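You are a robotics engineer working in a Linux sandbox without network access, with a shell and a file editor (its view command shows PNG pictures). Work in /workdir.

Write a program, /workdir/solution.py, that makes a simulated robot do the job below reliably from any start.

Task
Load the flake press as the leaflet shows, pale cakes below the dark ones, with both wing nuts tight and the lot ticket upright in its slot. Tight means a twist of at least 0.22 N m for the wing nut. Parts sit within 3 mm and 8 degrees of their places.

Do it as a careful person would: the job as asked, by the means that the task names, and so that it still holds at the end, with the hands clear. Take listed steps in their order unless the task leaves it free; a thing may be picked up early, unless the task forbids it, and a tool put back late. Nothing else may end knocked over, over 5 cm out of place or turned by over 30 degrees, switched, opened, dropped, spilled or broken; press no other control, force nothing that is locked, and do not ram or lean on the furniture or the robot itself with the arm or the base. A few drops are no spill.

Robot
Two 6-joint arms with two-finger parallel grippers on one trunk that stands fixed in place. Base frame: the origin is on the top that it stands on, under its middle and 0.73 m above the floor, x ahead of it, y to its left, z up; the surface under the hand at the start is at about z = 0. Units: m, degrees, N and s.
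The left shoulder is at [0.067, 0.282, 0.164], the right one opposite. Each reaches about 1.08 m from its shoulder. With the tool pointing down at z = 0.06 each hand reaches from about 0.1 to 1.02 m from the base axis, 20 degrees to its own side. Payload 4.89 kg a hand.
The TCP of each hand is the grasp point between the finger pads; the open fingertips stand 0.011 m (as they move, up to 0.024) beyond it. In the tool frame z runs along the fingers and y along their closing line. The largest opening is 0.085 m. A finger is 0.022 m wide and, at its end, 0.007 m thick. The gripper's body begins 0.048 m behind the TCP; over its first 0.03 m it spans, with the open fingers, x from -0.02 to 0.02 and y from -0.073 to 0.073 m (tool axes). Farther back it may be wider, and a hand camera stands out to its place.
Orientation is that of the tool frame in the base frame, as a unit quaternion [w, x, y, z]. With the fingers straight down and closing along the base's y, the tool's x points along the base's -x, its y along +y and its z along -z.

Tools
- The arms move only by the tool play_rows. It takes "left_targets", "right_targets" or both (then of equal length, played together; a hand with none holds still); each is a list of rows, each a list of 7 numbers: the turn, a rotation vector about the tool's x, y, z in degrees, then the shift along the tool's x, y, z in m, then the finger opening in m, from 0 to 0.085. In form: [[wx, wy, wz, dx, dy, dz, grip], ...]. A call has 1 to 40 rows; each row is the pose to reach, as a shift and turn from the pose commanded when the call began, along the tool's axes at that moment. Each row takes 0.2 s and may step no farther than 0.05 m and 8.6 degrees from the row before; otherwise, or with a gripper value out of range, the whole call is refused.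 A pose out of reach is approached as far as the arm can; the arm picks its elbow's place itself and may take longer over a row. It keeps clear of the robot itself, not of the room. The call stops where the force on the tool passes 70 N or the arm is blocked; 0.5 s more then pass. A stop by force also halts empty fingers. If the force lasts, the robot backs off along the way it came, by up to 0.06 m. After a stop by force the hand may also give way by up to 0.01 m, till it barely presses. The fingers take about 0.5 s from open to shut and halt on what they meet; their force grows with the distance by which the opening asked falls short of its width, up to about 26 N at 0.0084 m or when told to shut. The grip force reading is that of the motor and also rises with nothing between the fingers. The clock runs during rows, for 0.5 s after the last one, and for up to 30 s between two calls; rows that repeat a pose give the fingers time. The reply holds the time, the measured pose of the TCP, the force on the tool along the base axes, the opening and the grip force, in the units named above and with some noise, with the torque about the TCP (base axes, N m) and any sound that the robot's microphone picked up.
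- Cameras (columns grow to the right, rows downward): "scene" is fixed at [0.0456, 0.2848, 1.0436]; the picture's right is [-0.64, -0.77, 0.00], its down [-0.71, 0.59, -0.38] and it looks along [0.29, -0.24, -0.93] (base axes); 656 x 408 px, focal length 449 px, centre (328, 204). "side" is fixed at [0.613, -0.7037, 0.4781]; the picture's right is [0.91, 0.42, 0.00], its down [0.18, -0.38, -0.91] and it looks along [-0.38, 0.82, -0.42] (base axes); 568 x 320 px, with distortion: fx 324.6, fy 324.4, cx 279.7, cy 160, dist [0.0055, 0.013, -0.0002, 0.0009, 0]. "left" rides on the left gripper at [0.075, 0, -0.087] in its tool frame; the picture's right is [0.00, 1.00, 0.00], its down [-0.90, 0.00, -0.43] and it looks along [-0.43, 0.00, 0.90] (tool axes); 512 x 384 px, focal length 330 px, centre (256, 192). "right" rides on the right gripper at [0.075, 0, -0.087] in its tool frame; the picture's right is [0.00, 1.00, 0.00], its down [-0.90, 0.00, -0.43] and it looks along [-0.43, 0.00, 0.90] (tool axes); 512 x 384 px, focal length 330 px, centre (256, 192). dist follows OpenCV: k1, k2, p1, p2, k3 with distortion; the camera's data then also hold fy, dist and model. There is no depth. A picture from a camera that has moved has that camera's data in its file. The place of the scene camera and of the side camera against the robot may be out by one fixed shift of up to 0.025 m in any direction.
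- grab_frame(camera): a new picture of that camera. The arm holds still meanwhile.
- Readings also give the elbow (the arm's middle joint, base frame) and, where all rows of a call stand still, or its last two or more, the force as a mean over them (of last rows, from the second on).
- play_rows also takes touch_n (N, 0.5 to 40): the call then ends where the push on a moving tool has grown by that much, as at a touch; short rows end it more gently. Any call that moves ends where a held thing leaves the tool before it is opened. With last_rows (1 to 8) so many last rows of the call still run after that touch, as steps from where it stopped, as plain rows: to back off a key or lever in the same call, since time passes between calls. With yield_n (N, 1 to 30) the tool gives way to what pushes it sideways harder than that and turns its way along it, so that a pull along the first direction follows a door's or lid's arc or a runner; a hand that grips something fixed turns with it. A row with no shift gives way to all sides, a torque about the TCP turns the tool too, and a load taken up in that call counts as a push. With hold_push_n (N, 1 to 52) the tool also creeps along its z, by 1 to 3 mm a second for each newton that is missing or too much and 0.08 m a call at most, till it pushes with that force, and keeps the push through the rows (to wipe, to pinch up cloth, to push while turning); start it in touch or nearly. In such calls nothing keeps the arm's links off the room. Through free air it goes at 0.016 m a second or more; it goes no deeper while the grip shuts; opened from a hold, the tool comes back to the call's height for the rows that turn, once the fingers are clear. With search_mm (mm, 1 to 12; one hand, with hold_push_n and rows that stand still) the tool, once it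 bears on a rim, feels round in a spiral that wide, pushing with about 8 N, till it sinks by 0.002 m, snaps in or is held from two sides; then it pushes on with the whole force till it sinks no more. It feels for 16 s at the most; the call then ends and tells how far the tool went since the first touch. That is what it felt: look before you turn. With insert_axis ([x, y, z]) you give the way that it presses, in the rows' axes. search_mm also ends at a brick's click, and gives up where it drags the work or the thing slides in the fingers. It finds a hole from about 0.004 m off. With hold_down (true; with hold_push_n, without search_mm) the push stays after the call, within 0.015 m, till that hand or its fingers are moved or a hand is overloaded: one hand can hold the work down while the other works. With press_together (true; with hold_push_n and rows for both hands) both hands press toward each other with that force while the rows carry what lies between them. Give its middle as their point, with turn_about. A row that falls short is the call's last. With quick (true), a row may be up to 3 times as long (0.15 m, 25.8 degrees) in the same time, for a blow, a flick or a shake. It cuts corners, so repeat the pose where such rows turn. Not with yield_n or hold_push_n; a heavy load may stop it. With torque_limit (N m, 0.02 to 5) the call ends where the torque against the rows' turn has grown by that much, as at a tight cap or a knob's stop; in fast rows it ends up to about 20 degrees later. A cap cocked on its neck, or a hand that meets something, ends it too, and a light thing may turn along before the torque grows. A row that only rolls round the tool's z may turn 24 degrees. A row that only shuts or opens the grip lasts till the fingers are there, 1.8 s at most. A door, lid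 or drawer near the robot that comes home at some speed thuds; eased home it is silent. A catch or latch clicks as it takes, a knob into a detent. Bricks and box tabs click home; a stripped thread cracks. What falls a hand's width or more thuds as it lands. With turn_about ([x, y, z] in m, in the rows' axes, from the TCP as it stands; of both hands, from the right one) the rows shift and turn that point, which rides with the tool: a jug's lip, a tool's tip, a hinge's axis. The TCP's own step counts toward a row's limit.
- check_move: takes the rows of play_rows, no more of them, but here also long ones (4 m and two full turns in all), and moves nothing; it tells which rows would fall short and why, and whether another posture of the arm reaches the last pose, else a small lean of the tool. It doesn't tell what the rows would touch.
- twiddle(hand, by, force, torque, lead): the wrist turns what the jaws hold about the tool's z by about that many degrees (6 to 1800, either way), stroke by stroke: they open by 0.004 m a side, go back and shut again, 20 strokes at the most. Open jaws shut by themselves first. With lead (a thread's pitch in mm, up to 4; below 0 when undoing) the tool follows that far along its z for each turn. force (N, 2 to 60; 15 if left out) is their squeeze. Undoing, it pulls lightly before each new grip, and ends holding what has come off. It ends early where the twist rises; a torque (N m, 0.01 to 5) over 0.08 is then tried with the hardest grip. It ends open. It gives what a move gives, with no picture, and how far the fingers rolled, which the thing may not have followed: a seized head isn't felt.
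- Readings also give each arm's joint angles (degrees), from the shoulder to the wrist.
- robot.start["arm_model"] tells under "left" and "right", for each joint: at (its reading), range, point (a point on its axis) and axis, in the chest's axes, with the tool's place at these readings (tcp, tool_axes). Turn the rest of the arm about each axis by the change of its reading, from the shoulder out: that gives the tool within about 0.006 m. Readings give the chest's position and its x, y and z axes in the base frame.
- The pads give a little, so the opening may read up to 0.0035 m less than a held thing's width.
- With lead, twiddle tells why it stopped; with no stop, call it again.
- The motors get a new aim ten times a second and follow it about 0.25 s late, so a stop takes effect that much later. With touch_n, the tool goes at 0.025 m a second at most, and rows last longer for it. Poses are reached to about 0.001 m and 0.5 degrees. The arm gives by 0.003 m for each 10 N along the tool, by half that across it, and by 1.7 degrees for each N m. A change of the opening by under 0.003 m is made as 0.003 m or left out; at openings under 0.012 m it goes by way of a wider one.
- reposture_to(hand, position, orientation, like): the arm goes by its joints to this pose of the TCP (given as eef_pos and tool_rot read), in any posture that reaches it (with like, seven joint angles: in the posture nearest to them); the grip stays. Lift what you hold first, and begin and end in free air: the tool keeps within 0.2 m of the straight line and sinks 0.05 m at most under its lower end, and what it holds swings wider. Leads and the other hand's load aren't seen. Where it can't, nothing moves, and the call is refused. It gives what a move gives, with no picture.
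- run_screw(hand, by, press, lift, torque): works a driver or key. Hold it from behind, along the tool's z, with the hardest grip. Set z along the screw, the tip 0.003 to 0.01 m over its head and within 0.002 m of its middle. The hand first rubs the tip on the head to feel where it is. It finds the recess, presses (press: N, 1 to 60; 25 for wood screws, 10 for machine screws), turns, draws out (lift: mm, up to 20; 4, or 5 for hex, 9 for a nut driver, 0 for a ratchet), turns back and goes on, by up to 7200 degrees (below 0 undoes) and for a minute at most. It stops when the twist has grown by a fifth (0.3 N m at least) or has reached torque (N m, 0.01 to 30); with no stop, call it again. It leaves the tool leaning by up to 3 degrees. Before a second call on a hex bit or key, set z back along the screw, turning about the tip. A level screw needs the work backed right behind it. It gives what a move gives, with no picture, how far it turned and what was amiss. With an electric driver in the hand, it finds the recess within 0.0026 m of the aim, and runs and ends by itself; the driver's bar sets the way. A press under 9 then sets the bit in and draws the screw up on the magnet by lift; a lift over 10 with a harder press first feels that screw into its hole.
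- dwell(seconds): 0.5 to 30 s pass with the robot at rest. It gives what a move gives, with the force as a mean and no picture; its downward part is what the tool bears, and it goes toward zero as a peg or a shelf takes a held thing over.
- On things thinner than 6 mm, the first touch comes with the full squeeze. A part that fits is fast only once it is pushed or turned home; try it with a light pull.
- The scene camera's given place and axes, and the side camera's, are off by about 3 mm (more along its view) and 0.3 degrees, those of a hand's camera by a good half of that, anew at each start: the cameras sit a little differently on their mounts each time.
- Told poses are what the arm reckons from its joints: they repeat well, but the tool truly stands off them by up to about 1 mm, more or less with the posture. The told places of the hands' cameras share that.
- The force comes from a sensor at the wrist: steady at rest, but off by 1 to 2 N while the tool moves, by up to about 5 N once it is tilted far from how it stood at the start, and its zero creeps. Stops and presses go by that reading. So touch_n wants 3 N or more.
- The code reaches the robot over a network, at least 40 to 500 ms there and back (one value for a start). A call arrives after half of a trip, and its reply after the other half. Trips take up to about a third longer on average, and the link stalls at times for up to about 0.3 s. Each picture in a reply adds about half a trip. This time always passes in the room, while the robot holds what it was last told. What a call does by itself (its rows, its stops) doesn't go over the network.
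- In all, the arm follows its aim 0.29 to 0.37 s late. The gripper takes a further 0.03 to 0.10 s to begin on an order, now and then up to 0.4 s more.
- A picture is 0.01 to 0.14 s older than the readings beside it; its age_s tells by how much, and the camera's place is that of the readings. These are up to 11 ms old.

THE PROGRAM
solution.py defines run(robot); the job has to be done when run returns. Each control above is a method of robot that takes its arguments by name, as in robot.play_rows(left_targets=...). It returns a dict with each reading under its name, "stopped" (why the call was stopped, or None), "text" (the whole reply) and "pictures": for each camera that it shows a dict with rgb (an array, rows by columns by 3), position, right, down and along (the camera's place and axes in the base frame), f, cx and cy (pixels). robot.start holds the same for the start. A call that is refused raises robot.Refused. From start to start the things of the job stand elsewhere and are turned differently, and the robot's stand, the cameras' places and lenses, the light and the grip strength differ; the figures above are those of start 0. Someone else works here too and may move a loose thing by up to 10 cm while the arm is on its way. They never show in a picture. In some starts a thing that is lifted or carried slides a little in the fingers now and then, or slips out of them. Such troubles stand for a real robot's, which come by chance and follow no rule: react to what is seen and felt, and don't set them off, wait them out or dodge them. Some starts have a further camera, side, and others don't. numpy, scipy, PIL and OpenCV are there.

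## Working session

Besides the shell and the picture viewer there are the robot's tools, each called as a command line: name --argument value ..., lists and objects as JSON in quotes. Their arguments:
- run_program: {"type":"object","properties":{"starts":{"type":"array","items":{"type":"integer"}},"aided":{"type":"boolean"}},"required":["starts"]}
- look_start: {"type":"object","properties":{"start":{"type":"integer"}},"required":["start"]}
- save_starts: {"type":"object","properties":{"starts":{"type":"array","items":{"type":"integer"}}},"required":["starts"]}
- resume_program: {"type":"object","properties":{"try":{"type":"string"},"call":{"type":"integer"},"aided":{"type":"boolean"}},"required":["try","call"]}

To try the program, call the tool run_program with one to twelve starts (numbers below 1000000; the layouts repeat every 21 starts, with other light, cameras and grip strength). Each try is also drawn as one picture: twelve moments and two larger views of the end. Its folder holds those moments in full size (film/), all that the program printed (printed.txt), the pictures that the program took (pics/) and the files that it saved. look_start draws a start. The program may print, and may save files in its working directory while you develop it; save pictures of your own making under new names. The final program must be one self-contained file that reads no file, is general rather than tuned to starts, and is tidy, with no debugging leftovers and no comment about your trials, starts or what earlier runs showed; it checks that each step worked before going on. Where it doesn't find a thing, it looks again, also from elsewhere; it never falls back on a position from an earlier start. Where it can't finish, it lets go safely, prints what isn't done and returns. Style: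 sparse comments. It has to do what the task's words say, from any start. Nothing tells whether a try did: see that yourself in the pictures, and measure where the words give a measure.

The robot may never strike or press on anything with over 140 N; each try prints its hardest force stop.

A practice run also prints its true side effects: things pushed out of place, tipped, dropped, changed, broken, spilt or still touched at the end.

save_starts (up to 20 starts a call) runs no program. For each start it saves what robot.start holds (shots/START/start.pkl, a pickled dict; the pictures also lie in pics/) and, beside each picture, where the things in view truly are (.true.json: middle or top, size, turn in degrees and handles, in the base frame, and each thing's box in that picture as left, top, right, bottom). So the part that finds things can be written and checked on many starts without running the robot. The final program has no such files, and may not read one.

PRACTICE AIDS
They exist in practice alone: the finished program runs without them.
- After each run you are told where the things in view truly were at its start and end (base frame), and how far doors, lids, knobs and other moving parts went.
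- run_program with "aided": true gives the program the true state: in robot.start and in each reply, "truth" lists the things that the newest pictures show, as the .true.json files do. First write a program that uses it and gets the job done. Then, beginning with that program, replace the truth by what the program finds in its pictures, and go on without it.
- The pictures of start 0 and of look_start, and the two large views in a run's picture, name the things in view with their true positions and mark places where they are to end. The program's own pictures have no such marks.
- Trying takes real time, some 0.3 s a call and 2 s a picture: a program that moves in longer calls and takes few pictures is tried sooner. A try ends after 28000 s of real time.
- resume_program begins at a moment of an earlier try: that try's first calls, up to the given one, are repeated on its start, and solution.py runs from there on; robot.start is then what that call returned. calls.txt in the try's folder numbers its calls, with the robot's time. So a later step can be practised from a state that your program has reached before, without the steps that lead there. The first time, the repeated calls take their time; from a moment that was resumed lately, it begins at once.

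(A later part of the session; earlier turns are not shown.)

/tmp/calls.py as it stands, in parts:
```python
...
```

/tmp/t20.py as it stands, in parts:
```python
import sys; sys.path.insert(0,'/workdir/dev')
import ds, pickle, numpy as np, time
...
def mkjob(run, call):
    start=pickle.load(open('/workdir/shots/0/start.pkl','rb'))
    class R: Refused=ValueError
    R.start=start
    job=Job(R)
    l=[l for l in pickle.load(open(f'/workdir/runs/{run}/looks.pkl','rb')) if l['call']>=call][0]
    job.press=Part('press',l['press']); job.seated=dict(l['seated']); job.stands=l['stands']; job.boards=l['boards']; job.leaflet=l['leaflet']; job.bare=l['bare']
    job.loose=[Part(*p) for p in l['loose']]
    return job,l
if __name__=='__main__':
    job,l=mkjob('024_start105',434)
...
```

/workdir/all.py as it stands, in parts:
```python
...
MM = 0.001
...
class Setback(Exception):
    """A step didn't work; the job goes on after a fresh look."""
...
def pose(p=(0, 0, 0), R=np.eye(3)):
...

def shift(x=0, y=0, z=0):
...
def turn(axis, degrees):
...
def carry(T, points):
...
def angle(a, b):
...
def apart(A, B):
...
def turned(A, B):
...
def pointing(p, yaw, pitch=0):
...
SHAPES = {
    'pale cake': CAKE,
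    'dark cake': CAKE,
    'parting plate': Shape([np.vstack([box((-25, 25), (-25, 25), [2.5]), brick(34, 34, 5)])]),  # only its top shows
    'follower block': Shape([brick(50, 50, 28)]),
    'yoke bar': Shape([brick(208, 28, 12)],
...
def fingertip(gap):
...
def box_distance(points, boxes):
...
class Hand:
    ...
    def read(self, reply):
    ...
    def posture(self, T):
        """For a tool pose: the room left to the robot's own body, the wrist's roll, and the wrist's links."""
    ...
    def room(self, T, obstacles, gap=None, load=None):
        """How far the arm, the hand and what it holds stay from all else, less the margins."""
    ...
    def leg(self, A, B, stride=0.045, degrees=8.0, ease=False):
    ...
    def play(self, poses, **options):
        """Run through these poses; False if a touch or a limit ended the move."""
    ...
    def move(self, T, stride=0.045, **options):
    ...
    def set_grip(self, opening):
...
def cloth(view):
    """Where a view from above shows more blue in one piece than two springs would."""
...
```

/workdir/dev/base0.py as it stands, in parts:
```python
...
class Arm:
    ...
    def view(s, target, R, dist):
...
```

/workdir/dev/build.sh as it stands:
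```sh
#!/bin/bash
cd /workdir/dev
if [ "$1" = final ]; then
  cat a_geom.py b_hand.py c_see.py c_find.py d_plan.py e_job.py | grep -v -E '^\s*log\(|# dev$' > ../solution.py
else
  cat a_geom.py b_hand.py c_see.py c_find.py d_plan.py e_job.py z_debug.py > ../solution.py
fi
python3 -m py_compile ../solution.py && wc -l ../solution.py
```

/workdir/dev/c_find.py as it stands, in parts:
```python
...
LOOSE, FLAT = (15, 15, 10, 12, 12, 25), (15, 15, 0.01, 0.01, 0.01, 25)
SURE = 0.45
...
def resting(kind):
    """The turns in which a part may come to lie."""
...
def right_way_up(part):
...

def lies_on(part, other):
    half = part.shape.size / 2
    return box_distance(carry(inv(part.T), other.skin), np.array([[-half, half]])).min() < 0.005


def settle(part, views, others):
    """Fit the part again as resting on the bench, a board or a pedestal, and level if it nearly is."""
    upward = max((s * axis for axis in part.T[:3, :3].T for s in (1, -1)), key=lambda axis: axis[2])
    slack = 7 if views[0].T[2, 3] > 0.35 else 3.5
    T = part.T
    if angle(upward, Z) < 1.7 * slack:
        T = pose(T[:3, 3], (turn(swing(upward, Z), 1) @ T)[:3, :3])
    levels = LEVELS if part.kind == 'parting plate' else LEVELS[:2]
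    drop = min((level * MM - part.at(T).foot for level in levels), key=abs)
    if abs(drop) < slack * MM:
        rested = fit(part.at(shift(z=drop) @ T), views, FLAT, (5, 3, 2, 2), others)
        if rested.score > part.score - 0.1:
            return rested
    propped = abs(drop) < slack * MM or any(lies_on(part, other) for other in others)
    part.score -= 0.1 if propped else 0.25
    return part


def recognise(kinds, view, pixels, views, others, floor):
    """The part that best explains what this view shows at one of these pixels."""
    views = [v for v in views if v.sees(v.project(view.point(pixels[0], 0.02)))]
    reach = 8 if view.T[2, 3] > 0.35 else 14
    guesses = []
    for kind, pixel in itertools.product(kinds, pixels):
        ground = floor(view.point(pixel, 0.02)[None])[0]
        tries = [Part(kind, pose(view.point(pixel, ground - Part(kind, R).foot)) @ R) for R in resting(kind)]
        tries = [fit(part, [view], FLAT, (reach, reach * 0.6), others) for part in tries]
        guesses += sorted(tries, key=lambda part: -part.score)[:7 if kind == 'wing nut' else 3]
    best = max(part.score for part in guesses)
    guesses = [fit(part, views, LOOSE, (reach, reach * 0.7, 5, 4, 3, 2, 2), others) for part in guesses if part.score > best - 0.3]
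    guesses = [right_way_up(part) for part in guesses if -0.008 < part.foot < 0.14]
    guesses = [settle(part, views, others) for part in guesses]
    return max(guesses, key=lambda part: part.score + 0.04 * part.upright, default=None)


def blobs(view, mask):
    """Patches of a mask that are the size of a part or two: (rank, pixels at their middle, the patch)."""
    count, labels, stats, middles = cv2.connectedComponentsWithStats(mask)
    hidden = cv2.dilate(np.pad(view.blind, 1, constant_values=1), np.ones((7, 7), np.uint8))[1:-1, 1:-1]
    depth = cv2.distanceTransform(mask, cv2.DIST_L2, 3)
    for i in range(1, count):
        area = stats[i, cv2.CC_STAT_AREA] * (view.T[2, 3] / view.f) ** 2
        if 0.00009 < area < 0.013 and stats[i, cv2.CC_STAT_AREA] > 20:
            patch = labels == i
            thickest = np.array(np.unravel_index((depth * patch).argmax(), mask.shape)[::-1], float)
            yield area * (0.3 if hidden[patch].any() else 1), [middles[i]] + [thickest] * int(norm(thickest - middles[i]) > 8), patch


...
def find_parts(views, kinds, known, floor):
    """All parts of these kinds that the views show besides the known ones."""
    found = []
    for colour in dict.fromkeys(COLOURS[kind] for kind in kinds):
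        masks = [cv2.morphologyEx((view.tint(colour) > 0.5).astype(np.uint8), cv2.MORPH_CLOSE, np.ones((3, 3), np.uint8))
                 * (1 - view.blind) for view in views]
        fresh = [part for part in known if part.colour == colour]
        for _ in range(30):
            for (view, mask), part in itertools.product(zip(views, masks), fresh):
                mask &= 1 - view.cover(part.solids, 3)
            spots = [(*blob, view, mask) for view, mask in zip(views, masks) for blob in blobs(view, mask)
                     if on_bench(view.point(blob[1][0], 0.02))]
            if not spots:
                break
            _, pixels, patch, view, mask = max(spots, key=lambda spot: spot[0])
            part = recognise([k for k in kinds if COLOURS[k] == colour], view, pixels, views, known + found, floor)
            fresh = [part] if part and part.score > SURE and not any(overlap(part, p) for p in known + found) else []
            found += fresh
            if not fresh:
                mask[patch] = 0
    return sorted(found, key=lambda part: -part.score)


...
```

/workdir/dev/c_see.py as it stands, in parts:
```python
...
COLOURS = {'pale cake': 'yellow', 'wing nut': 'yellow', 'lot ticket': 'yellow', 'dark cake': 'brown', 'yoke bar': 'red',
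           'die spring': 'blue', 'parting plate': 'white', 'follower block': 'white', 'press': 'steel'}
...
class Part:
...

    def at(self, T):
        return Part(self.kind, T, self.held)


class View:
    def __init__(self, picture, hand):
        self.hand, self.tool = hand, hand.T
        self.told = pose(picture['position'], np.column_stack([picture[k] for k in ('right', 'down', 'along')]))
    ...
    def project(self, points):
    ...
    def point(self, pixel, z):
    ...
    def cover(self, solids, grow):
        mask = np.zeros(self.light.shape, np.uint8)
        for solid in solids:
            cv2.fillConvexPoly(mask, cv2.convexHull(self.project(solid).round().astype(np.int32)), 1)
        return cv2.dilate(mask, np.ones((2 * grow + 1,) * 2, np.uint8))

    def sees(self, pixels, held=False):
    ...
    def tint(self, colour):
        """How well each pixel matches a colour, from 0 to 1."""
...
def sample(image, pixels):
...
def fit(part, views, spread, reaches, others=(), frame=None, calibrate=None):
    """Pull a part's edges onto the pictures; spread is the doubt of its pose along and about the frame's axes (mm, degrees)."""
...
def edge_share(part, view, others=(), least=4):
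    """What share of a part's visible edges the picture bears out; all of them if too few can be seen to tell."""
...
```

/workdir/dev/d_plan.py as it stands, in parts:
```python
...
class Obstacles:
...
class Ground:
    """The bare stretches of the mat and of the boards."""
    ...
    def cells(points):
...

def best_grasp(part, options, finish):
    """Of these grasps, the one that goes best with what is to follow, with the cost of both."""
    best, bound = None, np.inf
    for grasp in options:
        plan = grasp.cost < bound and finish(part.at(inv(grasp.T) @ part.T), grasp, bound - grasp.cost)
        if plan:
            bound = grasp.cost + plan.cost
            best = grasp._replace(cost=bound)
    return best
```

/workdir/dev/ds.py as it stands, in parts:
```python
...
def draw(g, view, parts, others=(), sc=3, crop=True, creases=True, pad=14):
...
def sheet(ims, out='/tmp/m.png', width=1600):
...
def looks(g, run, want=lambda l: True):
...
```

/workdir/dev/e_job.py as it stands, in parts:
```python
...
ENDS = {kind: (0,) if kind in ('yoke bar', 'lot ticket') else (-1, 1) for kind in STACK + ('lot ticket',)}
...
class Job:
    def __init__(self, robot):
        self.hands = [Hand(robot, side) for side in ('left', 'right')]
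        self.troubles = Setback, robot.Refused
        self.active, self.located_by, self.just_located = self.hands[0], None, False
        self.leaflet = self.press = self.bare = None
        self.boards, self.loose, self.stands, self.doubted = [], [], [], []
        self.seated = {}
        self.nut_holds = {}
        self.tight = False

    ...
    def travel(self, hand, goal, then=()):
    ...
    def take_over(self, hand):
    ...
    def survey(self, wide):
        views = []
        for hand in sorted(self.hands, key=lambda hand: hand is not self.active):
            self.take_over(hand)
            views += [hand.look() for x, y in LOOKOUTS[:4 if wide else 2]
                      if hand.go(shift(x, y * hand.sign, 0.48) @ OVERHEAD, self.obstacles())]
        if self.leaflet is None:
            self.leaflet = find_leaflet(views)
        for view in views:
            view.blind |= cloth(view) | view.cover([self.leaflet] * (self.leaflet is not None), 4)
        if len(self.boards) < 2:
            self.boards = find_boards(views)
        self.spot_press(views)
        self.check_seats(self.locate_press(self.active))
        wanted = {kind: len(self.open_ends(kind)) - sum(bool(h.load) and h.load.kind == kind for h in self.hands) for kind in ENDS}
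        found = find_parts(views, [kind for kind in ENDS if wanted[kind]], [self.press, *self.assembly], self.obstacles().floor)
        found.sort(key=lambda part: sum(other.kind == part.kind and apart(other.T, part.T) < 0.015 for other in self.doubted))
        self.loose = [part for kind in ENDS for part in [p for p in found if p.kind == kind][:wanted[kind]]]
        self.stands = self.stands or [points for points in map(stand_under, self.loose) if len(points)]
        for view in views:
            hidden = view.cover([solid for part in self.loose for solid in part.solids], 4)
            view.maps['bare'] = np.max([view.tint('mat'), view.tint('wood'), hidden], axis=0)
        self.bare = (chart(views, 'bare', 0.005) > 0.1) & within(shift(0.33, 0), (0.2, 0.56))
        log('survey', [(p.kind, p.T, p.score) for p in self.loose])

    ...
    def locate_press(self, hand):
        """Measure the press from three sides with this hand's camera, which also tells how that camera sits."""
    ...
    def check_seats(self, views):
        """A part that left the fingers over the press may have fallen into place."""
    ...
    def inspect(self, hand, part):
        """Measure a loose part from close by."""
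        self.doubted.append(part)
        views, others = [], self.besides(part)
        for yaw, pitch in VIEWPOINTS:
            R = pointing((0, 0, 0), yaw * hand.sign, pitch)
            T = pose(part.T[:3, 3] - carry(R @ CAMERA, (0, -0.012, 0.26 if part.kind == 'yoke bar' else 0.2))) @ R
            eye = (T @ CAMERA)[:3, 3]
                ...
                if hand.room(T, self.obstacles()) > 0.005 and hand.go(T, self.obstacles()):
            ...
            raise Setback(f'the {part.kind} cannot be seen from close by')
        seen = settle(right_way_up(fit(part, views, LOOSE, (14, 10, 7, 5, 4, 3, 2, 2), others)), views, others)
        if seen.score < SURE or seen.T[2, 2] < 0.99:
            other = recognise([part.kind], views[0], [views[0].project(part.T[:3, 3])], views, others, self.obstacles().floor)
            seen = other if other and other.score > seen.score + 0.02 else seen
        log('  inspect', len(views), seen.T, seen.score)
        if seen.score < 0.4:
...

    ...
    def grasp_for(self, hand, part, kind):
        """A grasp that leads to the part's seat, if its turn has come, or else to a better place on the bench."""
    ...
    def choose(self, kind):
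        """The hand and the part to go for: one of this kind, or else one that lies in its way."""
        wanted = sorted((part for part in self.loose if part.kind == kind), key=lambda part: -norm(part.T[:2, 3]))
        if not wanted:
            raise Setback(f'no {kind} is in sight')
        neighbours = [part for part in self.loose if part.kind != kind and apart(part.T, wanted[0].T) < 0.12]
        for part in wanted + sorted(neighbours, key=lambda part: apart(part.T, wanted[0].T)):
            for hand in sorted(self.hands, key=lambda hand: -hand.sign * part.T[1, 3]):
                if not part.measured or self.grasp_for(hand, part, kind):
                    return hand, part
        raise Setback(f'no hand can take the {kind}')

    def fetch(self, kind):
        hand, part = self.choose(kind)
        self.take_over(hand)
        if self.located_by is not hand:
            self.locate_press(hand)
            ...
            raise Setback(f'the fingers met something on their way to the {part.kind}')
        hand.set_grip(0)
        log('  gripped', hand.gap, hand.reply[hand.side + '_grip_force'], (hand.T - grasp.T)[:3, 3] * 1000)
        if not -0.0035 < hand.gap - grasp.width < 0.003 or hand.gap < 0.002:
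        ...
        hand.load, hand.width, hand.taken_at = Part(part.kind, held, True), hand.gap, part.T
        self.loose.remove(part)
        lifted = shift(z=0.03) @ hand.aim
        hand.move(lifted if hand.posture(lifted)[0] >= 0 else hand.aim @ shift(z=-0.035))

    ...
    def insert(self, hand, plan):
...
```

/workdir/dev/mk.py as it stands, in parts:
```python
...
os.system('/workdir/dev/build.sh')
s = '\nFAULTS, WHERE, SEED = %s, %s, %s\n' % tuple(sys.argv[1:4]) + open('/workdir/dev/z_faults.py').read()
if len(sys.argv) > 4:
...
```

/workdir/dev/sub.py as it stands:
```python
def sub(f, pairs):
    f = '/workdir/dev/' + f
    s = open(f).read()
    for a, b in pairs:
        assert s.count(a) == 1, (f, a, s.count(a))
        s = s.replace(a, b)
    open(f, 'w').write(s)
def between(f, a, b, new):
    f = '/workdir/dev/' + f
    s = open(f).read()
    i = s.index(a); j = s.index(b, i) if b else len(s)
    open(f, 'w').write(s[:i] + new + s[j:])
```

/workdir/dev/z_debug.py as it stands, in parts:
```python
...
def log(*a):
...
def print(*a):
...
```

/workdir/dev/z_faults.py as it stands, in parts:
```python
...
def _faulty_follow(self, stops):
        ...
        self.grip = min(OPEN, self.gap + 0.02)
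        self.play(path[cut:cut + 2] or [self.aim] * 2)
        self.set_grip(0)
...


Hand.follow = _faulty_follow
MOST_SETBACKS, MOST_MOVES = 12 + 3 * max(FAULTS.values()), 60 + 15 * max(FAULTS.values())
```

View /tmp/m.png

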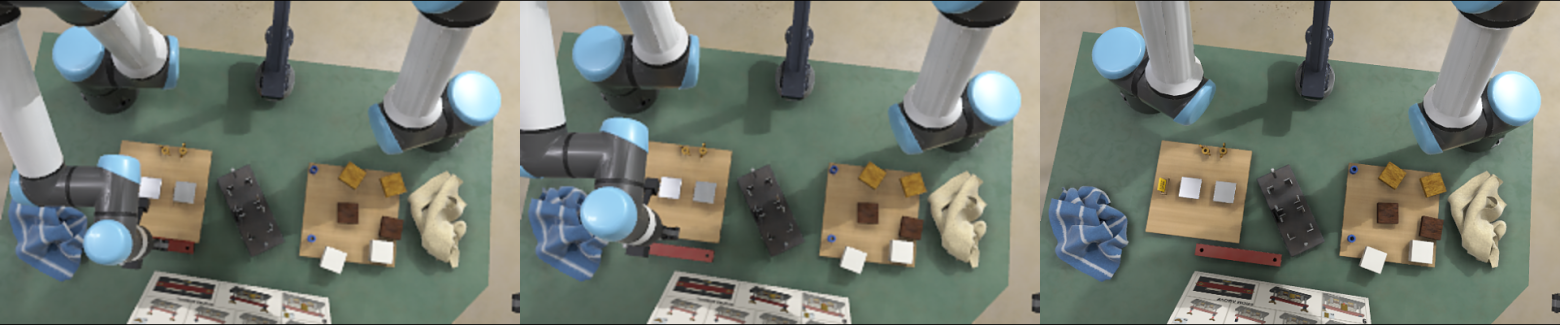

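```bash
cd /workdir/dev && cp -r /workdir/dev /tmp/dev_bak6 && cat > /tmp/p1.py <<'E'
import sys; sys.path.insert(0,'/workdir/dev')
from sub import *
sub('c_see.py', [
("""        return cv2.dilate(mask, np.ones((2 * grow + 1,) * 2, np.uint8))
""", """        return (cv2.erode if grow < 0 else cv2.dilate)(mask, np.ones((2 * abs(grow) + 1,) * 2, np.uint8))
"""),
("""    def at(self, T):
        return Part(self.kind, T, self.held)
""", """    def at(self, T):
        return Part(self.kind, T, self.held)

    def distance(self, points):
        half = self.shape.size / 2
        return box_distance(carry(inv(self.T), points), np.array([[-half, half]])).min()
"""),
])
sub('c_find.py', [
("""def lies_on(part, other):
    half = part.shape.size / 2
    return box_distance(carry(inv(part.T), other.skin), np.array([[-half, half]])).min() < 0.005


""", """def touches(part, other):
    return part.distance(other.skin) < 0.005


"""),
("""    if abs(drop) < slack * MM:
        rested = fit(part.at(shift(z=drop) @ T), views, FLAT, (5, 3, 2, 2), others)
        if rested.score > part.score - 0.1:
            return rested
    propped = abs(drop) < slack * MM or any(lies_on(part, other) for other in others)
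    part.score -= 0.1 if propped else 0.25
    return part
""", """    propped = any(touches(part, other) for other in others)
    part.score -= 0.1 if propped else 0.2 if abs(drop) < slack * MM else 0.25
    if abs(drop) < slack * MM:
        return max(part, fit(part.at(shift(z=drop) @ T), views, FLAT, (5, 3, 2, 2), others), key=lambda part: part.score)
    return part


def height_seen(colour, view, pixel, views):
    \"\"\"The height at which the ray through this pixel has this colour in all views.\"\"\"
    heights = np.arange(0, 0.15, 0.002)
    ray = np.array([view.point(pixel, z) for z in heights])
    agreement = np.prod([0.05 + np.where(v.sees(v.project(ray)), sample(v.tint(colour), v.project(ray)[None])[0], 0.5)
                         for v in views], axis=0)
    return np.average(heights, weights=agreement ** 2)
"""),
("""        tries = [Part(kind, pose(view.point(pixel, ground - Part(kind, R).foot)) @ R) for R in resting(kind)]
        tries = [fit(part, [view], FLAT, (reach, reach * 0.6), others) for part in tries]
        guesses += sorted(tries, key=lambda part: -part.score)[:7 if kind == 'wing nut' else 3]
""", """        aloft = height_seen(COLOURS[kind], view, pixel, views)
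        for height in [0] + [aloft] * int(aloft > ground + SHAPES[kind].size.min() / 2 + 0.012):
            tries = [Part(kind, pose(view.point(pixel, max(height, ground - Part(kind, R).foot))) @ R) for R in resting(kind)]
            tries = [fit(part, [view], FLAT, (reach, reach * 0.6), others) for part in tries]
            guesses += sorted(tries, key=lambda part: -part.score)[:7 if kind == 'wing nut' else 3]
"""),
("""                mask &= 1 - view.cover(part.solids, 3)
""", """                above = [solid for other in known if other.foot > part.T[2, 3] for solid in other.solids]
                mask[view.cover(part.solids, 3) > view.cover(above, -2)] = 0
"""),
("""def blobs(view, mask):""", """def scrutinise(part, views, others, floor):
    \"\"\"The best account of a part that is seen from close by, whether it lies as was thought or tilted otherwise.\"\"\"
    def refit(T):
        return settle(right_way_up(fit(part.at(T), views, LOOSE, (14, 10, 7, 5, 4, 3, 2, 2), others)), views, others)

    def merit(seen):
        return seen.score + 0.5 * np.mean([edge_share(seen, view, others) for view in views])

    first = refit(part.T)
    if first.score > 0.7 and merit(first) > 1.05 and first.T[2, 2] > 0.99:
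        return first
    rivals = [refit(first.T @ turn(axis, tilt)) for axis in (X, Y, Z) for tilt in (-22, 22)]
    rivals.append(recognise([part.kind], views[0], [views[0].project(part.T[:3, 3])], views, others, floor) or first)
    best = max(rivals, key=merit)
    return best if merit(best) > merit(first) + 0.04 else first


def blobs(view, mask):"""),
])
sub('d_plan.py', [
("""def best_grasp(part, options, finish):""", """def drags(hand, part, ground):
    \"\"\"Ways to draw a part to more room with the shut fingertips on its top, best first: (from, to).\"\"\"
    obstacles, skin = ground.obstacles, part.skin
    top = np.append(part.T[:2, 3], skin[norm(skin[:, :2] - part.T[:2, 3], axis=1) < 0.012, 2].max())

    def worth(step):
        reach = np.mean([hand.posture(pointing(top * (1, 1, 0) + step + 0.026 * Z, yaw))[0] > 0 for yaw in (-90, 0, 90)])
        return min(ground.clear[ground.cells(skin + step)].min(), 0.035) + 0.03 * reach - 0.1 * norm(step)

    def leeway(step):
        return np.array([min(part.distance(obstacles.points - step), 0.004), min((skin[:, 2] - obstacles.floor(skin + step)).min(), 0)])

    steps = [length * turn(Z, way)[:3, 0] for length in (0.02, 0.04, 0.06, 0.08) for way in range(0, 360, 15)]
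    for step in sorted(steps, key=worth, reverse=True):
        if all((leeway(t * step) > leeway(0 * step) - MM).all() for t in np.linspace(0.1, 1, 7)):
            for pitch, yaw in itertools.product((0, 20, -20, 35, -35, 48, -48), range(-90, 271, 30)):
                T = pointing(top, yaw, pitch) @ shift(x=0.009 * np.sign(pitch), z=-fingertip(0))
                if all(hand.room(pose(p) @ T, obstacles, 0) > 0.002 for p in (0 * step, step / 2, step, 0.03 * Z, step + 0.03 * Z)):
                    yield T, pose(step) @ T
                    break


def best_grasp(part, options, finish):"""),
])
sub('e_job.py', [
("""        self.check_seats(self.locate_press(self.active))
""", """        close = self.locate_press(self.active)
        self.check_seats(close)
"""),
("""        found = find_parts(views, [kind for kind in ENDS if wanted[kind]], [self.press, *self.assembly], self.obstacles().floor)
""", """        known, floor = [self.press, *self.assembly], self.obstacles().floor
        found = find_parts(close, [kind for kind in self.carried[-1:] if wanted[kind]], known, floor)
        found = [part for part in found if touches(part, self.press)]
        found += find_parts(views, [kind for kind in ENDS if wanted[kind]], known + found, floor)
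"""),
("""        self.boards, self.loose, self.stands, self.doubted = [], [], [], []
""", """        self.boards, self.loose, self.stands, self.doubted, self.carried = [], [], [], [], []
"""),
("""        seen = settle(right_way_up(fit(part, views, LOOSE, (14, 10, 7, 5, 4, 3, 2, 2), others)), views, others)
        if seen.score < SURE or seen.T[2, 2] < 0.99:
            other = recognise([part.kind], views[0], [views[0].project(part.T[:3, 3])], views, others, self.obstacles().floor)
            seen = other if other and other.score > seen.score + 0.02 else seen
""", """        seen = scrutinise(part, views, others, self.obstacles().floor)
"""),
("""        wanted = sorted((part for part in self.loose if part.kind == kind), key=lambda part: -norm(part.T[:2, 3]))
        if not wanted:
            raise Setback(f'no {kind} is in sight')
        neighbours = [part for part in self.loose if part.kind != kind and apart(part.T, wanted[0].T) < 0.12]
        for part in wanted + sorted(neighbours, key=lambda part: apart(part.T, wanted[0].T)):
            for hand in sorted(self.hands, key=lambda hand: -hand.sign * part.T[1, 3]):
                if not part.measured or self.grasp_for(hand, part, kind):
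                    return hand, part
        raise Setback(f'no hand can take the {kind}')

    def fetch(self, kind):
        hand, part = self.choose(kind)
        self.take_over(hand)
""", """        wanted = [part for part in self.loose if part.foot > 0.015 and touches(part, self.press)]
        wanted = wanted or sorted((part for part in self.loose if part.kind == kind), key=lambda part: -norm(part.T[:2, 3]))
        if not wanted:
            raise Setback(f'no {kind} is in sight')
        gaps = {part: wanted[0].distance(part.skin) for part in self.loose if part not in wanted}
        for part in wanted + [part for part in sorted(gaps, key=gaps.get) if gaps[part] < 0.035]:
            for hand in self.hands_for(part):
                if not part.measured or self.grasp_for(hand, part, kind):
                    return hand, part
        return None, wanted[0]

    def hands_for(self, part):
        return sorted(self.hands, key=lambda hand: -hand.sign * part.T[1, 3])

    def drag(self, part):
        ground = Ground(self.bare, self.obstacles(part))
        ways = ((hand, *way) for hand in self.hands_for(part) for way in drags(hand, part, ground))
        hand, start, end = next(ways, (None,) * 3)
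        if not hand:
            raise Setback(f'no hand can take the {part.kind}')
        log('  drag', hand.side, start, end)
        self.take_over(hand)
        hand.grip = 0
        self.travel(hand, shift(z=0.03) @ start, [start, end])
        if hand.move(shift(z=-0.006) @ start, 0.003, touch_n=3):
            raise Setback(f'the {part.kind} has been moved')
        push = dict(hold_push_n=5, insert_axis=(-hand.aim[2, :3]).tolist())
        hand.play([hand.aim] * 2, **push)
        hand.move(end @ inv(start) @ hand.aim, 0.005, **push)
        log('  dragged', hand.T, hand.force)
        part.T, part.measured = end @ inv(start) @ part.T, False
        hand.move(shift(z=0.04) @ hand.aim)
        hand.grip = 0.05

    def fetch(self, kind):
        hand, part = self.choose(kind)
        if not hand:
            return self.drag(part)
        self.take_over(hand)
"""),
("""        hand.set_grip(0)
        log('  gripped'""", """        if part.kind == 'wing nut' and not part.upright:  # its wing tips are barely off the ground
            hand.move(grasp.T @ shift(z=0.009), MM, touch_n=3)
            log('  ground', (inv(grasp.T) @ hand.T)[:3, 3] * 1000, hand.force)
            hand.move(hand.T @ shift(z=fingertip(grasp.opening) - fingertip(grasp.width)))
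        hand.set_grip(0)
        log('  gripped'"""),
("""        self.loose.remove(part)
""", """        self.loose.remove(part)
        self.carried.append(part.kind)
"""),
])
E
python3 /tmp/p1.py && ./build.sh && cat > /tmp/t31.py <<'E'
exec(open('/tmp/t20.py').read().split("if __name__")[0])
import glob
from multiprocessing import Pool
def one(run):
    out=[]
    L=list(ds.looks(g,run,lambda l:l['tag']=='inspect'))
    groups={}
    for l,v in L: groups.setdefault((l['part'][0],l['part'][1].tobytes(),l['side']),[]).append((l,v))
    for grp in groups.values():
        l=grp[0][0]; views=[v for _,v in grp][:3]
        if len(views)<2: continue
        part=Part(*l['part']); others=[l['P'],*l['A'],*[p for p in l['L'] if apart(p.T,part.T)>1e-6]]
        floor=Obstacles([(np.zeros((1,3)),0)],l['boards']).floor
        t=time.time()
        first=settle(right_way_up(fit(part, views, LOOSE, (14, 10, 7, 5, 4, 3, 2, 2), others)), views, others)
        t=time.time();s=scrutinise(part,views,others,floor); t=time.time()-t
        m=lambda p:np.mean([edge_share(p,v,others) for v in views])
        out.append((run,l['call'],part.kind,first.score,m(first),angle(first.T[:3,2],Z),s.score,m(s),angle(s.T[:3,2],Z),apart(first.T,s.T)*1000,turned(first.T,s.T),t))
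    return out
if __name__=='__main__':
    runs=[os.path.basename(r) for a in sys.argv[1:] for r in sorted(glob.glob('/workdir/runs/'+a))]
    with Pool(2) as p: R=sum(p.map(one,runs),[])
    print(len(R),'time',np.mean([r[-1] for r in R]).round(2),max(r[-1] for r in R))
    for r in R:
        if r[9]>0.01: print('%s %d %s | first %.2f %.2f tilt %.0f | new %.2f %.2f tilt %.0f | moved %.1f turned %.0f | %.1fs'%r)
    for k in sorted({r[2] for r in R}):
        a=np.array([(r[6],r[7]) for r in R if r[2]==k]); print(k,len(a),np.percentile(a[:,0],[0,10,50]).round(2),np.percentile(a[:,1],[0,10,50]).round(2))
E
sed -i '1a import os' /tmp/t31.py; export OMP_NUM_THREADS=1; time python3 /tmp/t31.py '027_*' '029_*' '026_*'
```

```text
1700 ../solution.py
179 time 0.57 2.326915740966797
027_start129 590 yoke bar | first 0.70 0.58 tilt 7 | new 0.88 0.98 tilt 25 | moved 3.7 turned 180 | 1.7s
027_start136 686 follower block | first 0.33 0.42 tilt 87 | new 0.48 0.38 tilt 69 | moved 8.7 turned 156 | 0.9s
027_start136 790 follower block | first 0.31 0.43 tilt 87 | new 0.46 0.37 tilt 71 | moved 8.2 turned 158 | 0.9s
027_start136 848 follower block | first 0.33 0.43 tilt 87 | new 0.61 0.78 tilt 13 | moved 15.1 turned 180 | 0.9s
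027_start136 906 follower block | first 0.33 0.43 tilt 87 | new 0.60 0.73 tilt 12 | moved 15.2 turned 180 | 0.8s
027_start136 989 follower block | first 0.31 0.42 tilt 87 | new 0.47 0.38 tilt 66 | moved 9.6 turned 153 | 0.9s
027_start136 1047 follower block | first 0.32 0.42 tilt 87 | new 0.60 0.71 tilt 12 | moved 15.3 turned 180 | 0.9s
027_start136 1177 follower block | first 0.32 0.43 tilt 87 | new 0.48 0.37 tilt 72 | moved 7.9 turned 158 | 0.8s
027_start136 1235 follower block | first 0.31 0.42 tilt 88 | new 0.48 0.38 tilt 68 | moved 8.8 turned 156 | 0.8s
027_start136 1293 follower block | first 0.32 0.42 tilt 87 | new 0.59 0.73 tilt 13 | moved 15.2 turned 180 | 0.8s
027_start136 1351 follower block | first 0.30 0.42 tilt 87 | new 0.61 0.77 tilt 13 | moved 15.5 turned 179 | 0.8s
027_start136 1409 follower block | first 0.31 0.42 tilt 87 | new 0.48 0.38 tilt 69 | moved 8.7 turned 156 | 0.8s
027_start137 487 dark cake | first 0.65 0.61 tilt 47 | new 0.75 0.64 tilt 50 | moved 1.1 turned 3 | 0.6s
027_start137 551 dark cake | first 0.55 0.61 tilt 7 | new 0.65 0.77 tilt 0 | moved 0.8 turned 7 | 0.4s
027_start137 829 follower block | first 0.38 0.35 tilt 81 | new 0.77 0.83 tilt 12 | moved 14.9 turned 73 | 0.8s
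027_start137 909 follower block | first 0.39 0.35 tilt 81 | new 0.62 0.56 tilt 18 | moved 16.5 turned 66 | 0.8s
027_start137 1023 follower block | first 0.09 0.08 tilt 72 | new 0.29 0.19 tilt 90 | moved 12.6 turned 20 | 0.7s
027_start137 1081 follower block | first 0.40 0.37 tilt 82 | new 0.76 0.84 tilt 12 | moved 14.5 turned 74 | 0.8s
027_start137 1142 follower block | first 0.24 0.18 tilt 82 | new 0.42 0.23 tilt 82 | moved 8.9 turned 164 | 0.9s
027_start137 1189 follower block | first -0.04 0.04 tilt 90 | new 0.03 0.04 tilt 0 | moved 25.3 turned 123 | 0.4s
027_start137 1236 follower block | first 0.39 0.35 tilt 81 | new 0.49 0.35 tilt 81 | moved 0.0 turned 0 | 0.8s
027_start137 1294 follower block | first -0.04 0.07 tilt 81 | new 0.35 0.17 tilt 90 | moved 17.8 turned 13 | 0.8s
027_start137 1352 follower block | first 0.12 0.07 tilt 75 | new 0.34 0.17 tilt 90 | moved 12.6 turned 17 | 0.9s
027_start137 1399 follower block | first -0.00 0.04 tilt 90 | new 0.05 0.04 tilt 0 | moved 15.7 turned 122 | 0.4s
027_start137 1446 follower block | first 0.22 0.18 tilt 82 | new 0.41 0.24 tilt 82 | moved 8.0 turned 164 | 1.0s
027_start137 1504 follower block | first 0.12 0.12 tilt 81 | new 0.31 0.17 tilt 83 | moved 6.9 turned 164 | 1.0s
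027_start137 1562 follower block | first 0.40 0.36 tilt 81 | new 0.57 0.51 tilt 20 | moved 16.4 turned 63 | 0.9s
dark cake 24 [-0.    0.58  0.71] [0.02 0.65 0.87]
die spring 8 [0.8  0.8  0.81] [0.79 0.8  0.86]
follower block 43 [0.01 0.26 0.6 ] [0.03 0.17 0.73]
lot ticket 2 [0.77 0.77 0.78] [0.63 0.64 0.67]
pale cake 26 [0.61 0.81 0.84] [0.72 0.82 0.89]
parting plate 21 [0.7  0.91 0.96] [0.73 0.88 0.93]
wing nut 22 [0.65 0.66 0.73] [0.6  0.61 0.68]
yoke bar 33 [0.72 0.73 0.85] [0.78 0.8  0.93]
real	1m5.204s
user	1m58.350s
sys	0m2.238s
```

```bash
cd /workdir/dev && cat > /tmp/t32.py <<'E'
exec(open('/tmp/t20.py').read().split("if __name__")[0])
run,a,b,kind=sys.argv[1],int(sys.argv[2]),int(sys.argv[3]),sys.argv[4]
L=list(ds.looks(g,run,lambda l:a<=l['call']<=b and l['tag'] in('survey','locate_press')))
ims=[]
i=0
while i<len(L):
    if L[i][0]['tag']!='survey': i+=1; continue
    j=i
    while j<len(L) and L[j][0]['tag']=='survey': j+=1
    views=[v for _,v in L[i:j]]; close=[v for _,v in L[j:j+3]]; l=L[j-1][0]; i=j
    if len(close)<3: break
    for v in views: v.blind|=cloth(v)|v.cover([l['leaflet']],4)
    known=[l['P'],*l['A']]; floor=Obstacles([(np.zeros((1,3)),0)],l['boards']).floor
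    for name,vs in (('close',close),('far',views)):
        t=time.time(); f=find_parts(vs,[kind],known,floor)
        print(l['call'],name,[((p.T[:3,3]*1000).round().tolist(),round(angle(p.T[:3,2],Z)),round(p.score,2),touches(p,l['P'])) for p in f],round(time.time()-t,1))
        if name=='close' and len(ims)<6: ims+=[ds.draw(g,v,[p for p in f if touches(p,l['P'])] or [l['P']],known,sc=2,pad=50) for v in close]
ds.sheet(ims)
E
export OMP_NUM_THREADS=1; python3 /tmp/t32.py 027_start137 660 1150 'follower block'; cp /tmp/m.png /tmp/m2.png;  python3 /tmp/t32.py 027_start136 586 900 'follower block'; python3 -c "
import cv2,numpy as np
cv2.imwrite('/tmp/m.png',np.vstack([cv2.imread('/tmp/m.png')[:400],cv2.imread('/tmp/m2.png')[:400]]))"
```

```text
724 close [([299.0, -4.0, 76.0], 11, np.float64(0.79), np.True_), ([519.0, -143.0, 19.0], 9, np.float64(0.59), np.False_), ([500.0, 33.0, 25.0], 90, np.float64(0.5), np.False_)] 10.4
724 far [([300.0, -5.0, 80.0], 12, np.float64(0.71), np.True_), ([199.0, -48.0, 31.0], 68, np.float64(0.47), np.True_)] 17.8
783 close [([299.0, -4.0, 76.0], 11, np.float64(0.79), np.True_), ([512.0, -142.0, 25.0], 90, np.float64(0.61), np.False_), ([497.0, 37.0, 28.0], 83, np.float64(0.49), np.False_)] 10.4
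783 far [([300.0, -5.0, 80.0], 12, np.float64(0.7), np.True_)] 17.6
850 close [([300.0, -5.0, 76.0], 11, np.float64(0.66), np.True_), ([495.0, 134.0, 25.0], 90, np.float64(0.47), np.False_)] 6.3
850 far [([300.0, -5.0, 80.0], 11, np.float64(0.69), np.True_), ([597.0, 457.0, 25.0], 90, np.float64(0.57), np.False_)] 7.6
897 close [([299.0, -4.0, 76.0], 11, np.float64(0.77), np.True_), ([513.0, -145.0, 25.0], 90, np.float64(0.65), np.False_), ([500.0, 34.0, 25.0], 90, np.float64(0.49), np.False_), ([198.0, -4.0, 20.0], 81, np.float64(0.46), np.True_)] 7.9
897 far [([300.0, -5.0, 80.0], 13, np.float64(0.72), np.True_), ([197.0, -18.0, 31.0], 88, np.float64(0.49), np.True_)] 18.4
942 close [([300.0, -5.0, 76.0], 11, np.float64(0.66), np.True_), ([518.0, -47.0, 15.0], 9, np.float64(0.55), np.False_), ([495.0, 135.0, 25.0], 90, np.float64(0.54), np.False_), ([517.0, -77.0, 28.0], 82, np.float64(0.49), np.False_)] 6.5
942 far [([300.0, -5.0, 79.0], 12, np.float64(0.72), np.True_), ([195.0, -42.0, 26.0], 69, np.float64(0.46), np.True_)] 19.3
1000 close [([300.0, -5.0, 76.0], 11, np.float64(0.66), np.True_), ([495.0, 133.0, 25.0], 90, np.float64(0.52), np.False_), ([518.0, -77.0, 27.0], 82, np.float64(0.47), np.False_)] 6.3
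1000 far [([300.0, -5.0, 80.0], 12, np.float64(0.74), np.True_)] 19.6
1058 close [([300.0, -5.0, 76.0], 11, np.float64(0.66), np.True_), ([495.0, 134.0, 25.0], 90, np.float64(0.54), np.False_), ([517.0, -77.0, 28.0], 82, np.float64(0.46), np.False_)] 7.6
1058 far [([300.0, -5.0, 79.0], 12, np.float64(0.73), np.True_)] 17.7
1119 close [([300.0, -5.0, 76.0], 11, np.float64(0.66), np.True_), ([517.0, -48.0, 17.0], 14, np.float64(0.59), np.False_), ([495.0, 135.0, 25.0], 90, np.float64(0.54), np.False_), ([517.0, -77.0, 28.0], 82, np.float64(0.48), np.False_), ([102.0, -74.0, 14.0], 0, np.float64(0.46), np.False_)] 8.7
1119 far [([300.0, -5.0, 80.0], 12, np.float64(0.72), np.True_), ([194.0, -41.0, 26.0], 69, np.float64(0.46), np.True_)] 18.8
651 close [([328.0, -1.0, 74.0], 11, np.float64(0.73), np.True_), ([495.0, 29.0, 29.0], 81, np.float64(0.53), np.False_), ([490.0, 93.0, 34.0], 16, np.float64(0.48), np.False_)] 9.1
651 far [([327.0, -2.0, 75.0], 13, np.float64(0.64), np.True_)] 16.1
709 close [([328.0, -1.0, 74.0], 12, np.float64(0.7), np.True_), ([495.0, 29.0, 29.0], 81, np.float64(0.53), np.False_), ([483.0, 86.0, 42.0], 82, np.float64(0.52), np.False_), ([505.0, -141.0, 28.0], 89, np.float64(0.5), np.False_), ([203.0, -7.0, 25.0], 90, np.float64(0.46), np.True_)] 7.8
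709 far [([327.0, -2.0, 76.0], 12, np.float64(0.66), np.True_), ([602.0, 466.0, 14.0], 0, np.float64(0.51), np.False_)] 11.0
767 close [([328.0, -1.0, 74.0], 11, np.float64(0.68), np.True_), ([495.0, 29.0, 29.0], 81, np.float64(0.52), np.False_), ([484.0, 86.0, 42.0], 82, np.float64(0.52), np.False_), ([511.0, -97.0, 21.0], 16, np.float64(0.5), np.False_), ([508.0, -137.0, 25.0], 90, np.float64(0.47), np.False_)] 6.4
767 far [([328.0, -2.0, 76.0], 13, np.float64(0.63), np.True_), ([594.0, 474.0, 14.0], 0, np.float64(0.46), np.False_)] 16.1
825 close [([328.0, -1.0, 74.0], 11, np.float64(0.68), np.True_), ([495.0, 29.0, 28.0], 81, np.float64(0.53), np.False_), ([505.0, -140.0, 28.0], 88, np.float64(0.49), np.False_), ([500.0, 99.0, 25.0], 19, np.float64(0.49), np.False_)] 5.7
825 far [([327.0, -2.0, 76.0], 13, np.float64(0.64), np.True_)] 13.4
883 close [([328.0, -1.0, 74.0], 12, np.float64(0.66), np.True_), ([495.0, 29.0, 28.0], 81, np.float64(0.53), np.False_)] 4.6
883 far [([327.0, -2.0, 75.0], 13, np.float64(0.64), np.True_)] 13.1
```

View /tmp/m.png

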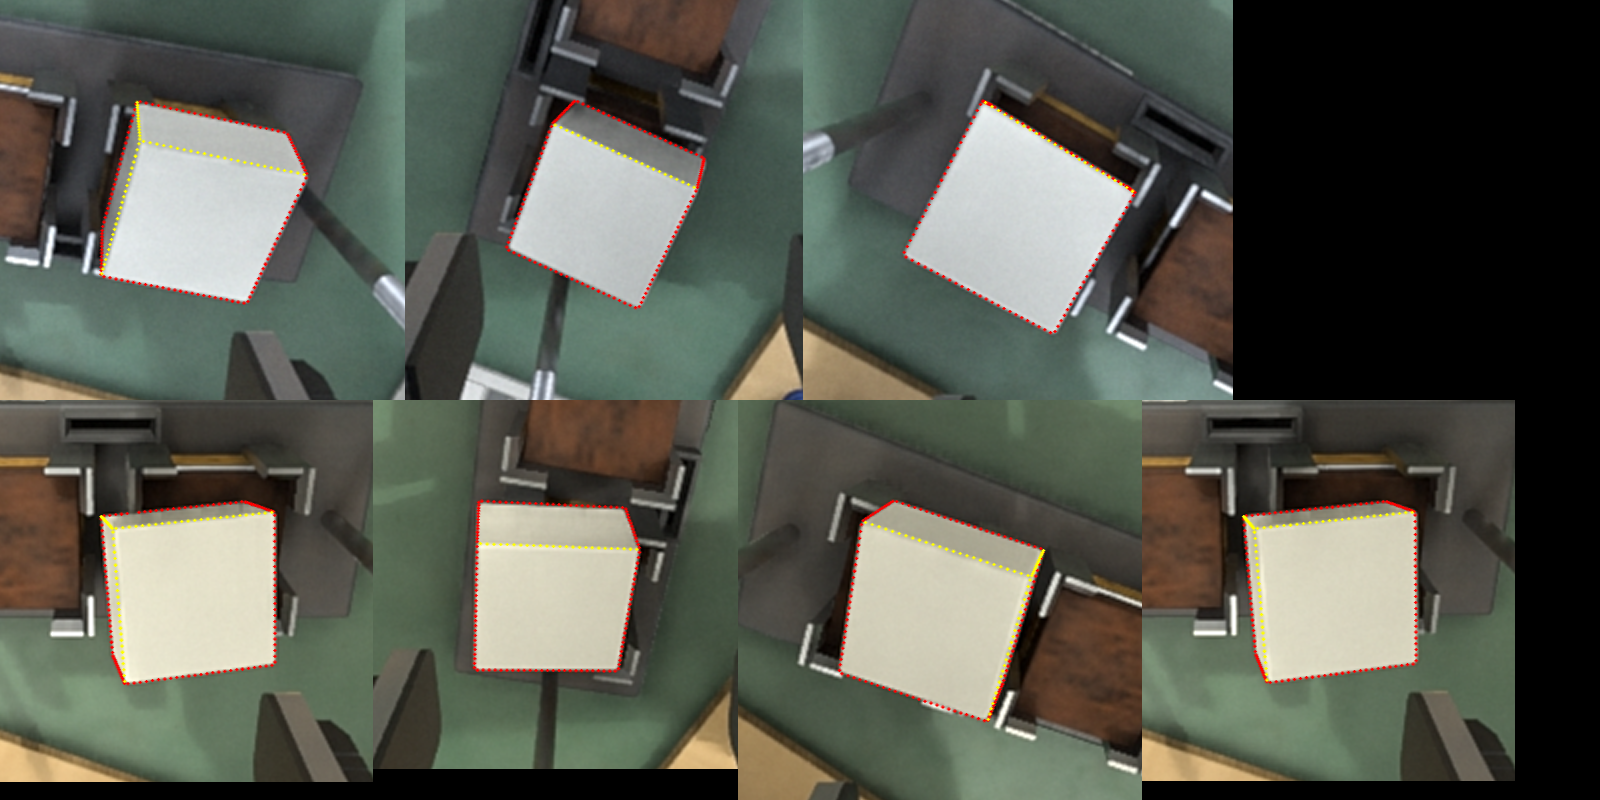

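```bash
cd /workdir/dev && cat > /tmp/p2.py <<'E'
import sys; sys.path.insert(0,'/workdir/dev')
from sub import *
sub('e_job.py', [
("""        close = self.locate_press(self.active)
        self.check_seats(close)
""", """        self.check_seats(self.locate_press(self.active))
"""),
("""        known, floor = [self.press, *self.assembly], self.obstacles().floor
        found = find_parts(close, [kind for kind in self.carried[-1:] if wanted[kind]], known, floor)
        found = [part for part in found if touches(part, self.press)]
        found += find_parts(views, [kind for kind in ENDS if wanted[kind]], known + found, floor)
""", """        found = find_parts(views, [kind for kind in ENDS if wanted[kind]], [self.press, *self.assembly], self.obstacles().floor)
"""),
("self.doubted, self.carried = [], [], [], [], []", "self.doubted = [], [], [], []"),
("""        self.carried.append(part.kind)
""", ""),
])
sub('z_faults.py', [
("self.play(path[cut:cut + 2] or [self.aim] * 2)", "self.play([T for B in path[cut:cut + 2][-1:] for T in self.leg(self.aim, B)] or [self.aim] * 2)"),
("12 + 3 * max(FAULTS.values()), 60 + 15 * max(FAULTS.values())", "5 + 2 * max(FAULTS.values()), 30 + 15 * max(FAULTS.values())"),
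])
E
python3 /tmp/p2.py && python3 mk.py "{'none':0}" "(0.3,1.0)" 1 029_start216 467
```

```text
1695 ../solution.py
```

resume_program --try "029_start216" --call 467

```text
start 216: the program ran to its end; ended at 1368 s after 338 calls; force stops 0; side effects: none; picture: runs/030_start216/film.png
truly, at the start (base frame, m): press bed middle [0.338, -0.063, 0.065], turned -90.0 degrees; pale leaf cake middle [0.218, 0.241, 0.019], turned 0.0 degrees; dark leaf cake middle [0.315, 0.25, 0.019], turned -95.0 degrees; parting plate middle [0.312, -0.235, 0.023], turned -90.0 degrees; follower block middle [0.441, 0.24, 0.022], turned 103.0 degrees; die spring middle [0.282, 0.069, 0.024], turned 80.0 degrees; pale leaf cake middle [0.234, 0.146, 0.019], turned 110.0 degrees; dark leaf cake middle [0.328, 0.176, 0.019], turned -57.0 degrees; parting plate middle [0.312, -0.32, 0.023], turned -90.0 degrees; follower block middle [0.422, 0.117, 0.025], turned -144.0 degrees; die spring middle [0.334, 0.093, 0.024], turned 26.0 degrees; yoke bar middle [0.4, -0.3, 0.017], turned -90.0 degrees; lot ticket middle [0.315, -0.385, 0.036], turned 180.0 degrees; wing nut middle [0.203, -0.385, 0.022], turned 66.0 degrees; wing nut middle [0.171, -0.313, 0.007], turned -87.0 degrees; filter flannel middle [0.425, -0.553, 0.02], its own corners [[0.413, -0.558, 0.001], [0.348, -0.64, 0.01], [0.378, -0.641, 0.041], [0.547, -0.491, 0.001]], 26% lying open
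truly, at the end (base frame, m): press bed middle [0.338, -0.063, 0.065], turned -90.0 degrees; pale leaf cake middle [0.338, -0.028, 0.026], turned -90.0 degrees; dark leaf cake middle [0.338, -0.099, 0.047], turned -90.0 degrees; parting plate middle [0.339, -0.1, 0.036], turned 0.0 degrees; follower block middle [0.339, -0.099, 0.069], turned 0.0 degrees; die spring middle [0.338, -0.152, 0.108], turned 75.0 degrees; pale leaf cake middle [0.339, -0.098, 0.026], turned -90.0 degrees; dark leaf cake middle [0.338, -0.026, 0.047], turned -90.0 degrees; parting plate middle [0.339, -0.028, 0.036], turned 90.0 degrees; follower block middle [0.339, -0.026, 0.069], turned 180.0 degrees; die spring middle [0.339, 0.026, 0.108], turned 22.0 degrees; yoke bar middle [0.339, -0.064, 0.089], turned 90.0 degrees; lot ticket middle [0.315, -0.385, 0.036], turned 180.0 degrees; wing nut middle [0.338, 0.026, 0.132], turned 12.0 degrees; wing nut middle [0.338, -0.152, 0.132], turned -170.0 degrees; fittings board middle [0.315, -0.3, 0.012], turned -90.0 degrees
[44] Setback: the wing nut has slipped out of the fingers.
[152] Setback: the wing nut has slipped out of the fingers.
[216] Setback: the wing nut has slipped out of the fingers.
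[338] Traceback (most recent call last):
  File "solution.py", line 1659, in run
    _run(_Recorder(robot))
    ~~~~^^^^^^^^^^^^^^^^^^
  File "solution.py", line 1598, in run
    job.work()
    ~~~~~~~~^^
  File "solution.py", line 1577, in work
    surveyed = self.attempt(self.advance, step)
  File "solution.py", line 1564, in attempt
    action(*arguments)
    ~~~~~~^^^^^^^^^^^^
  File "solution.py", line 1549, in advance
    self.tighten_both()
    ~~~~~~~~~~~~~~~~~^^
  File "solution.py", line 1525, in tighten_both
    first, last = self.nut_holds
    ^^^^^^^^^^^
ValueError: not enough values to unpack (expected 2, got 1)
```

```bash
cd /workdir; /tmp/lg 030_start216 20 300 150 | grep -v -E 'survey|press|==|pre-grasp|STOP'; python3 /tmp/calls.py 030_start216 38 44 | cut -c1-150
```

```text
[34]   inspect 3 <[172.2, -311.7, 7.4] yaw -87.5 tilt 123.0> 0.7438
[34]   grasp 261.8 <[175.0, -311.6, 25.2] yaw -177.6 tilt 139.0> 0.04001
[39]   ground [0.3, -0.3, 4.3] [3.7, 0.3, 2.0]
[41]   gripped 0.0395 32.6 [-0.5, -0.1, -0.7]
[42]   staging 208.5 <[191.0, -120.0, 8.4] yaw -59.9 tilt 123.0> <[192.9, -118.9, 25.5] yaw -150.0 tilt 139.0>
[44] !! Setback: the wing nut has slipped out of the fingers.
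[90]   inspect 3 <[163.4, -308.5, 8.9] yaw -69.1 tilt 90.1> 0.7813
[90]   grasp 242.2 <[159.5, -309.9, 26.0] yaw 20.9 tilt 153.0> 0.04016
[96]   ground [0.1, 0.5, 3.8] [2.8, 0.5, 1.5]
[98]   gripped 0.04 32.4 [-0.2, 0.1, -1.0]
[99]   staging 205.4 <[191.0, -120.0, 10.3] yaw 90.0 tilt 90.1> <[195.3, -120.0, 26.4] yaw 180.0 tilt 153.0>
[102]   hold [0.1, 1.9, -0.0] [-0.2, 0.0, -1.4] (1.257 1.257) 3.664
[104]   down [0.2, 0.3, -1.3]
[115]   inspect 3 <[193.5, -119.1, 9.0] yaw 89.5 tilt 89.7> 0.8169
[115]   grasp 39.33 <[199.3, -119.1, 23.5] yaw -0.5 tilt 180.0> 0.04017
[121]   ground [-0.2, 0.2, 3.8] [0.4, -0.5, 1.2]
[123]   gripped 0.04 33.1 [-0.5, -0.3, -0.9]
[124]   staging 37.95 <[191.0, -75.0, 13.1] yaw -156.4 tilt 21.7> <[196.3, -84.2, 23.0] yaw 120.0 tilt 112.0>
[128]   hold [0.1, 2.6, -0.2] [-0.1, 0.0, -3.2] (1.213 1.376) 6.482
[128]   staging 33.4 <[191.0, -75.0, 12.9] yaw -156.4 tilt 19.2> <[194.8, -81.6, 21.8] yaw 120.0 tilt 112.0>
[131]   hold [0.1, -0.2, -0.2] [0.0, 0.0, 0.1] (1.385 1.43) 0.4447
[133]   down [0.2, 0.0, 2.4]
[144]   inspect 3 <[193.8, -76.0, 10.5] yaw -155.3 tilt 0.0> 0.8082
[144]   grasp 1.528 <[193.8, -76.0, 25.9] yaw -155.3 tilt 180.0> 0.018
[149]   gripped 0.0179 32.5 [0.3, 0.0, -0.3]
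[152]   SOUND heard: thud
[152] !! Setback: the wing nut has slipped out of the fingers.
[208]   inspect 3 <[200.0, -89.2, 7.4] yaw 25.8 tilt 123.1> 0.8529
[208]   grasp 79.73 <[202.7, -94.7, 25.3] yaw -64.4 tilt 168.0> 0.04002
[213]   ground [0.3, -0.4, 3.9] [1.2, 1.0, 0.3]
[215]   gripped 0.04 32.1 [-0.3, 0.1, -1.0]
[216] !! Setback: the wing nut has slipped out of the fingers.
[274]   inspect 3 <[194.7, -75.5, 10.5] yaw 29.9 tilt 0.0> 0.823
[274]   grasp 1.481 <[194.7, -75.5, 25.9] yaw -150.1 tilt 180.0> 0.018
[279]   gripped 0.0179 32.7 [0.3, 0.0, -0.1]
[283]   hold [-0.0, -0.8, -0.0] [0.1, 0.0, 1.8] (1.404 1.412) 3.334
[286]   lowered 2.434 3.135 [0.1, 0.2, 1.2] [-0.2, 0.3]
[287]   search (the right tool went since the first touch: [-0.0002, -0.0001, -0.0003])
[289]   again -0.2662 [0.0, -0.2, 0.6]
[292]   thread 303.8 0.1522 0.1522
38 r 11 {'touch_n': 3} [ 172.  -312.    22.2] yaw -177 lean 41 gap 55.1 [3.7, 0.3, 2.0] [-0.08, 0.4, 0.08] stopped in row 8 (right hand): the force on
39 r 3 {} [ 173.8 -311.5   23.5] yaw -178 lean 41 gap 55.1 [3.1, 0.8, -0.8] [-0.04, 0.42, 0.04] 
40 r 2 {} [ 174.5 -311.7   24.5] yaw -177 lean 41 gap 39.5 [3.2, 0.6, 4.1] [0.0, 0.47, 0.06] 
41 r 3 {} [ 174.1 -311.7   53.3] yaw -178 lean 41 gap 39.3 [3.1, 0.6, -0.7] [-0.02, 0.41, 0.02] 
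42 check_move every row is in reach
43 r 18 {} [ 198.  -288.2  129.1] yaw -178 lean 41 gap 0.0 [3.3, 0.9, -0.9] [-0.07, 0.47, 0.05] stopped in row 3 (right hand): the held thing left the
```

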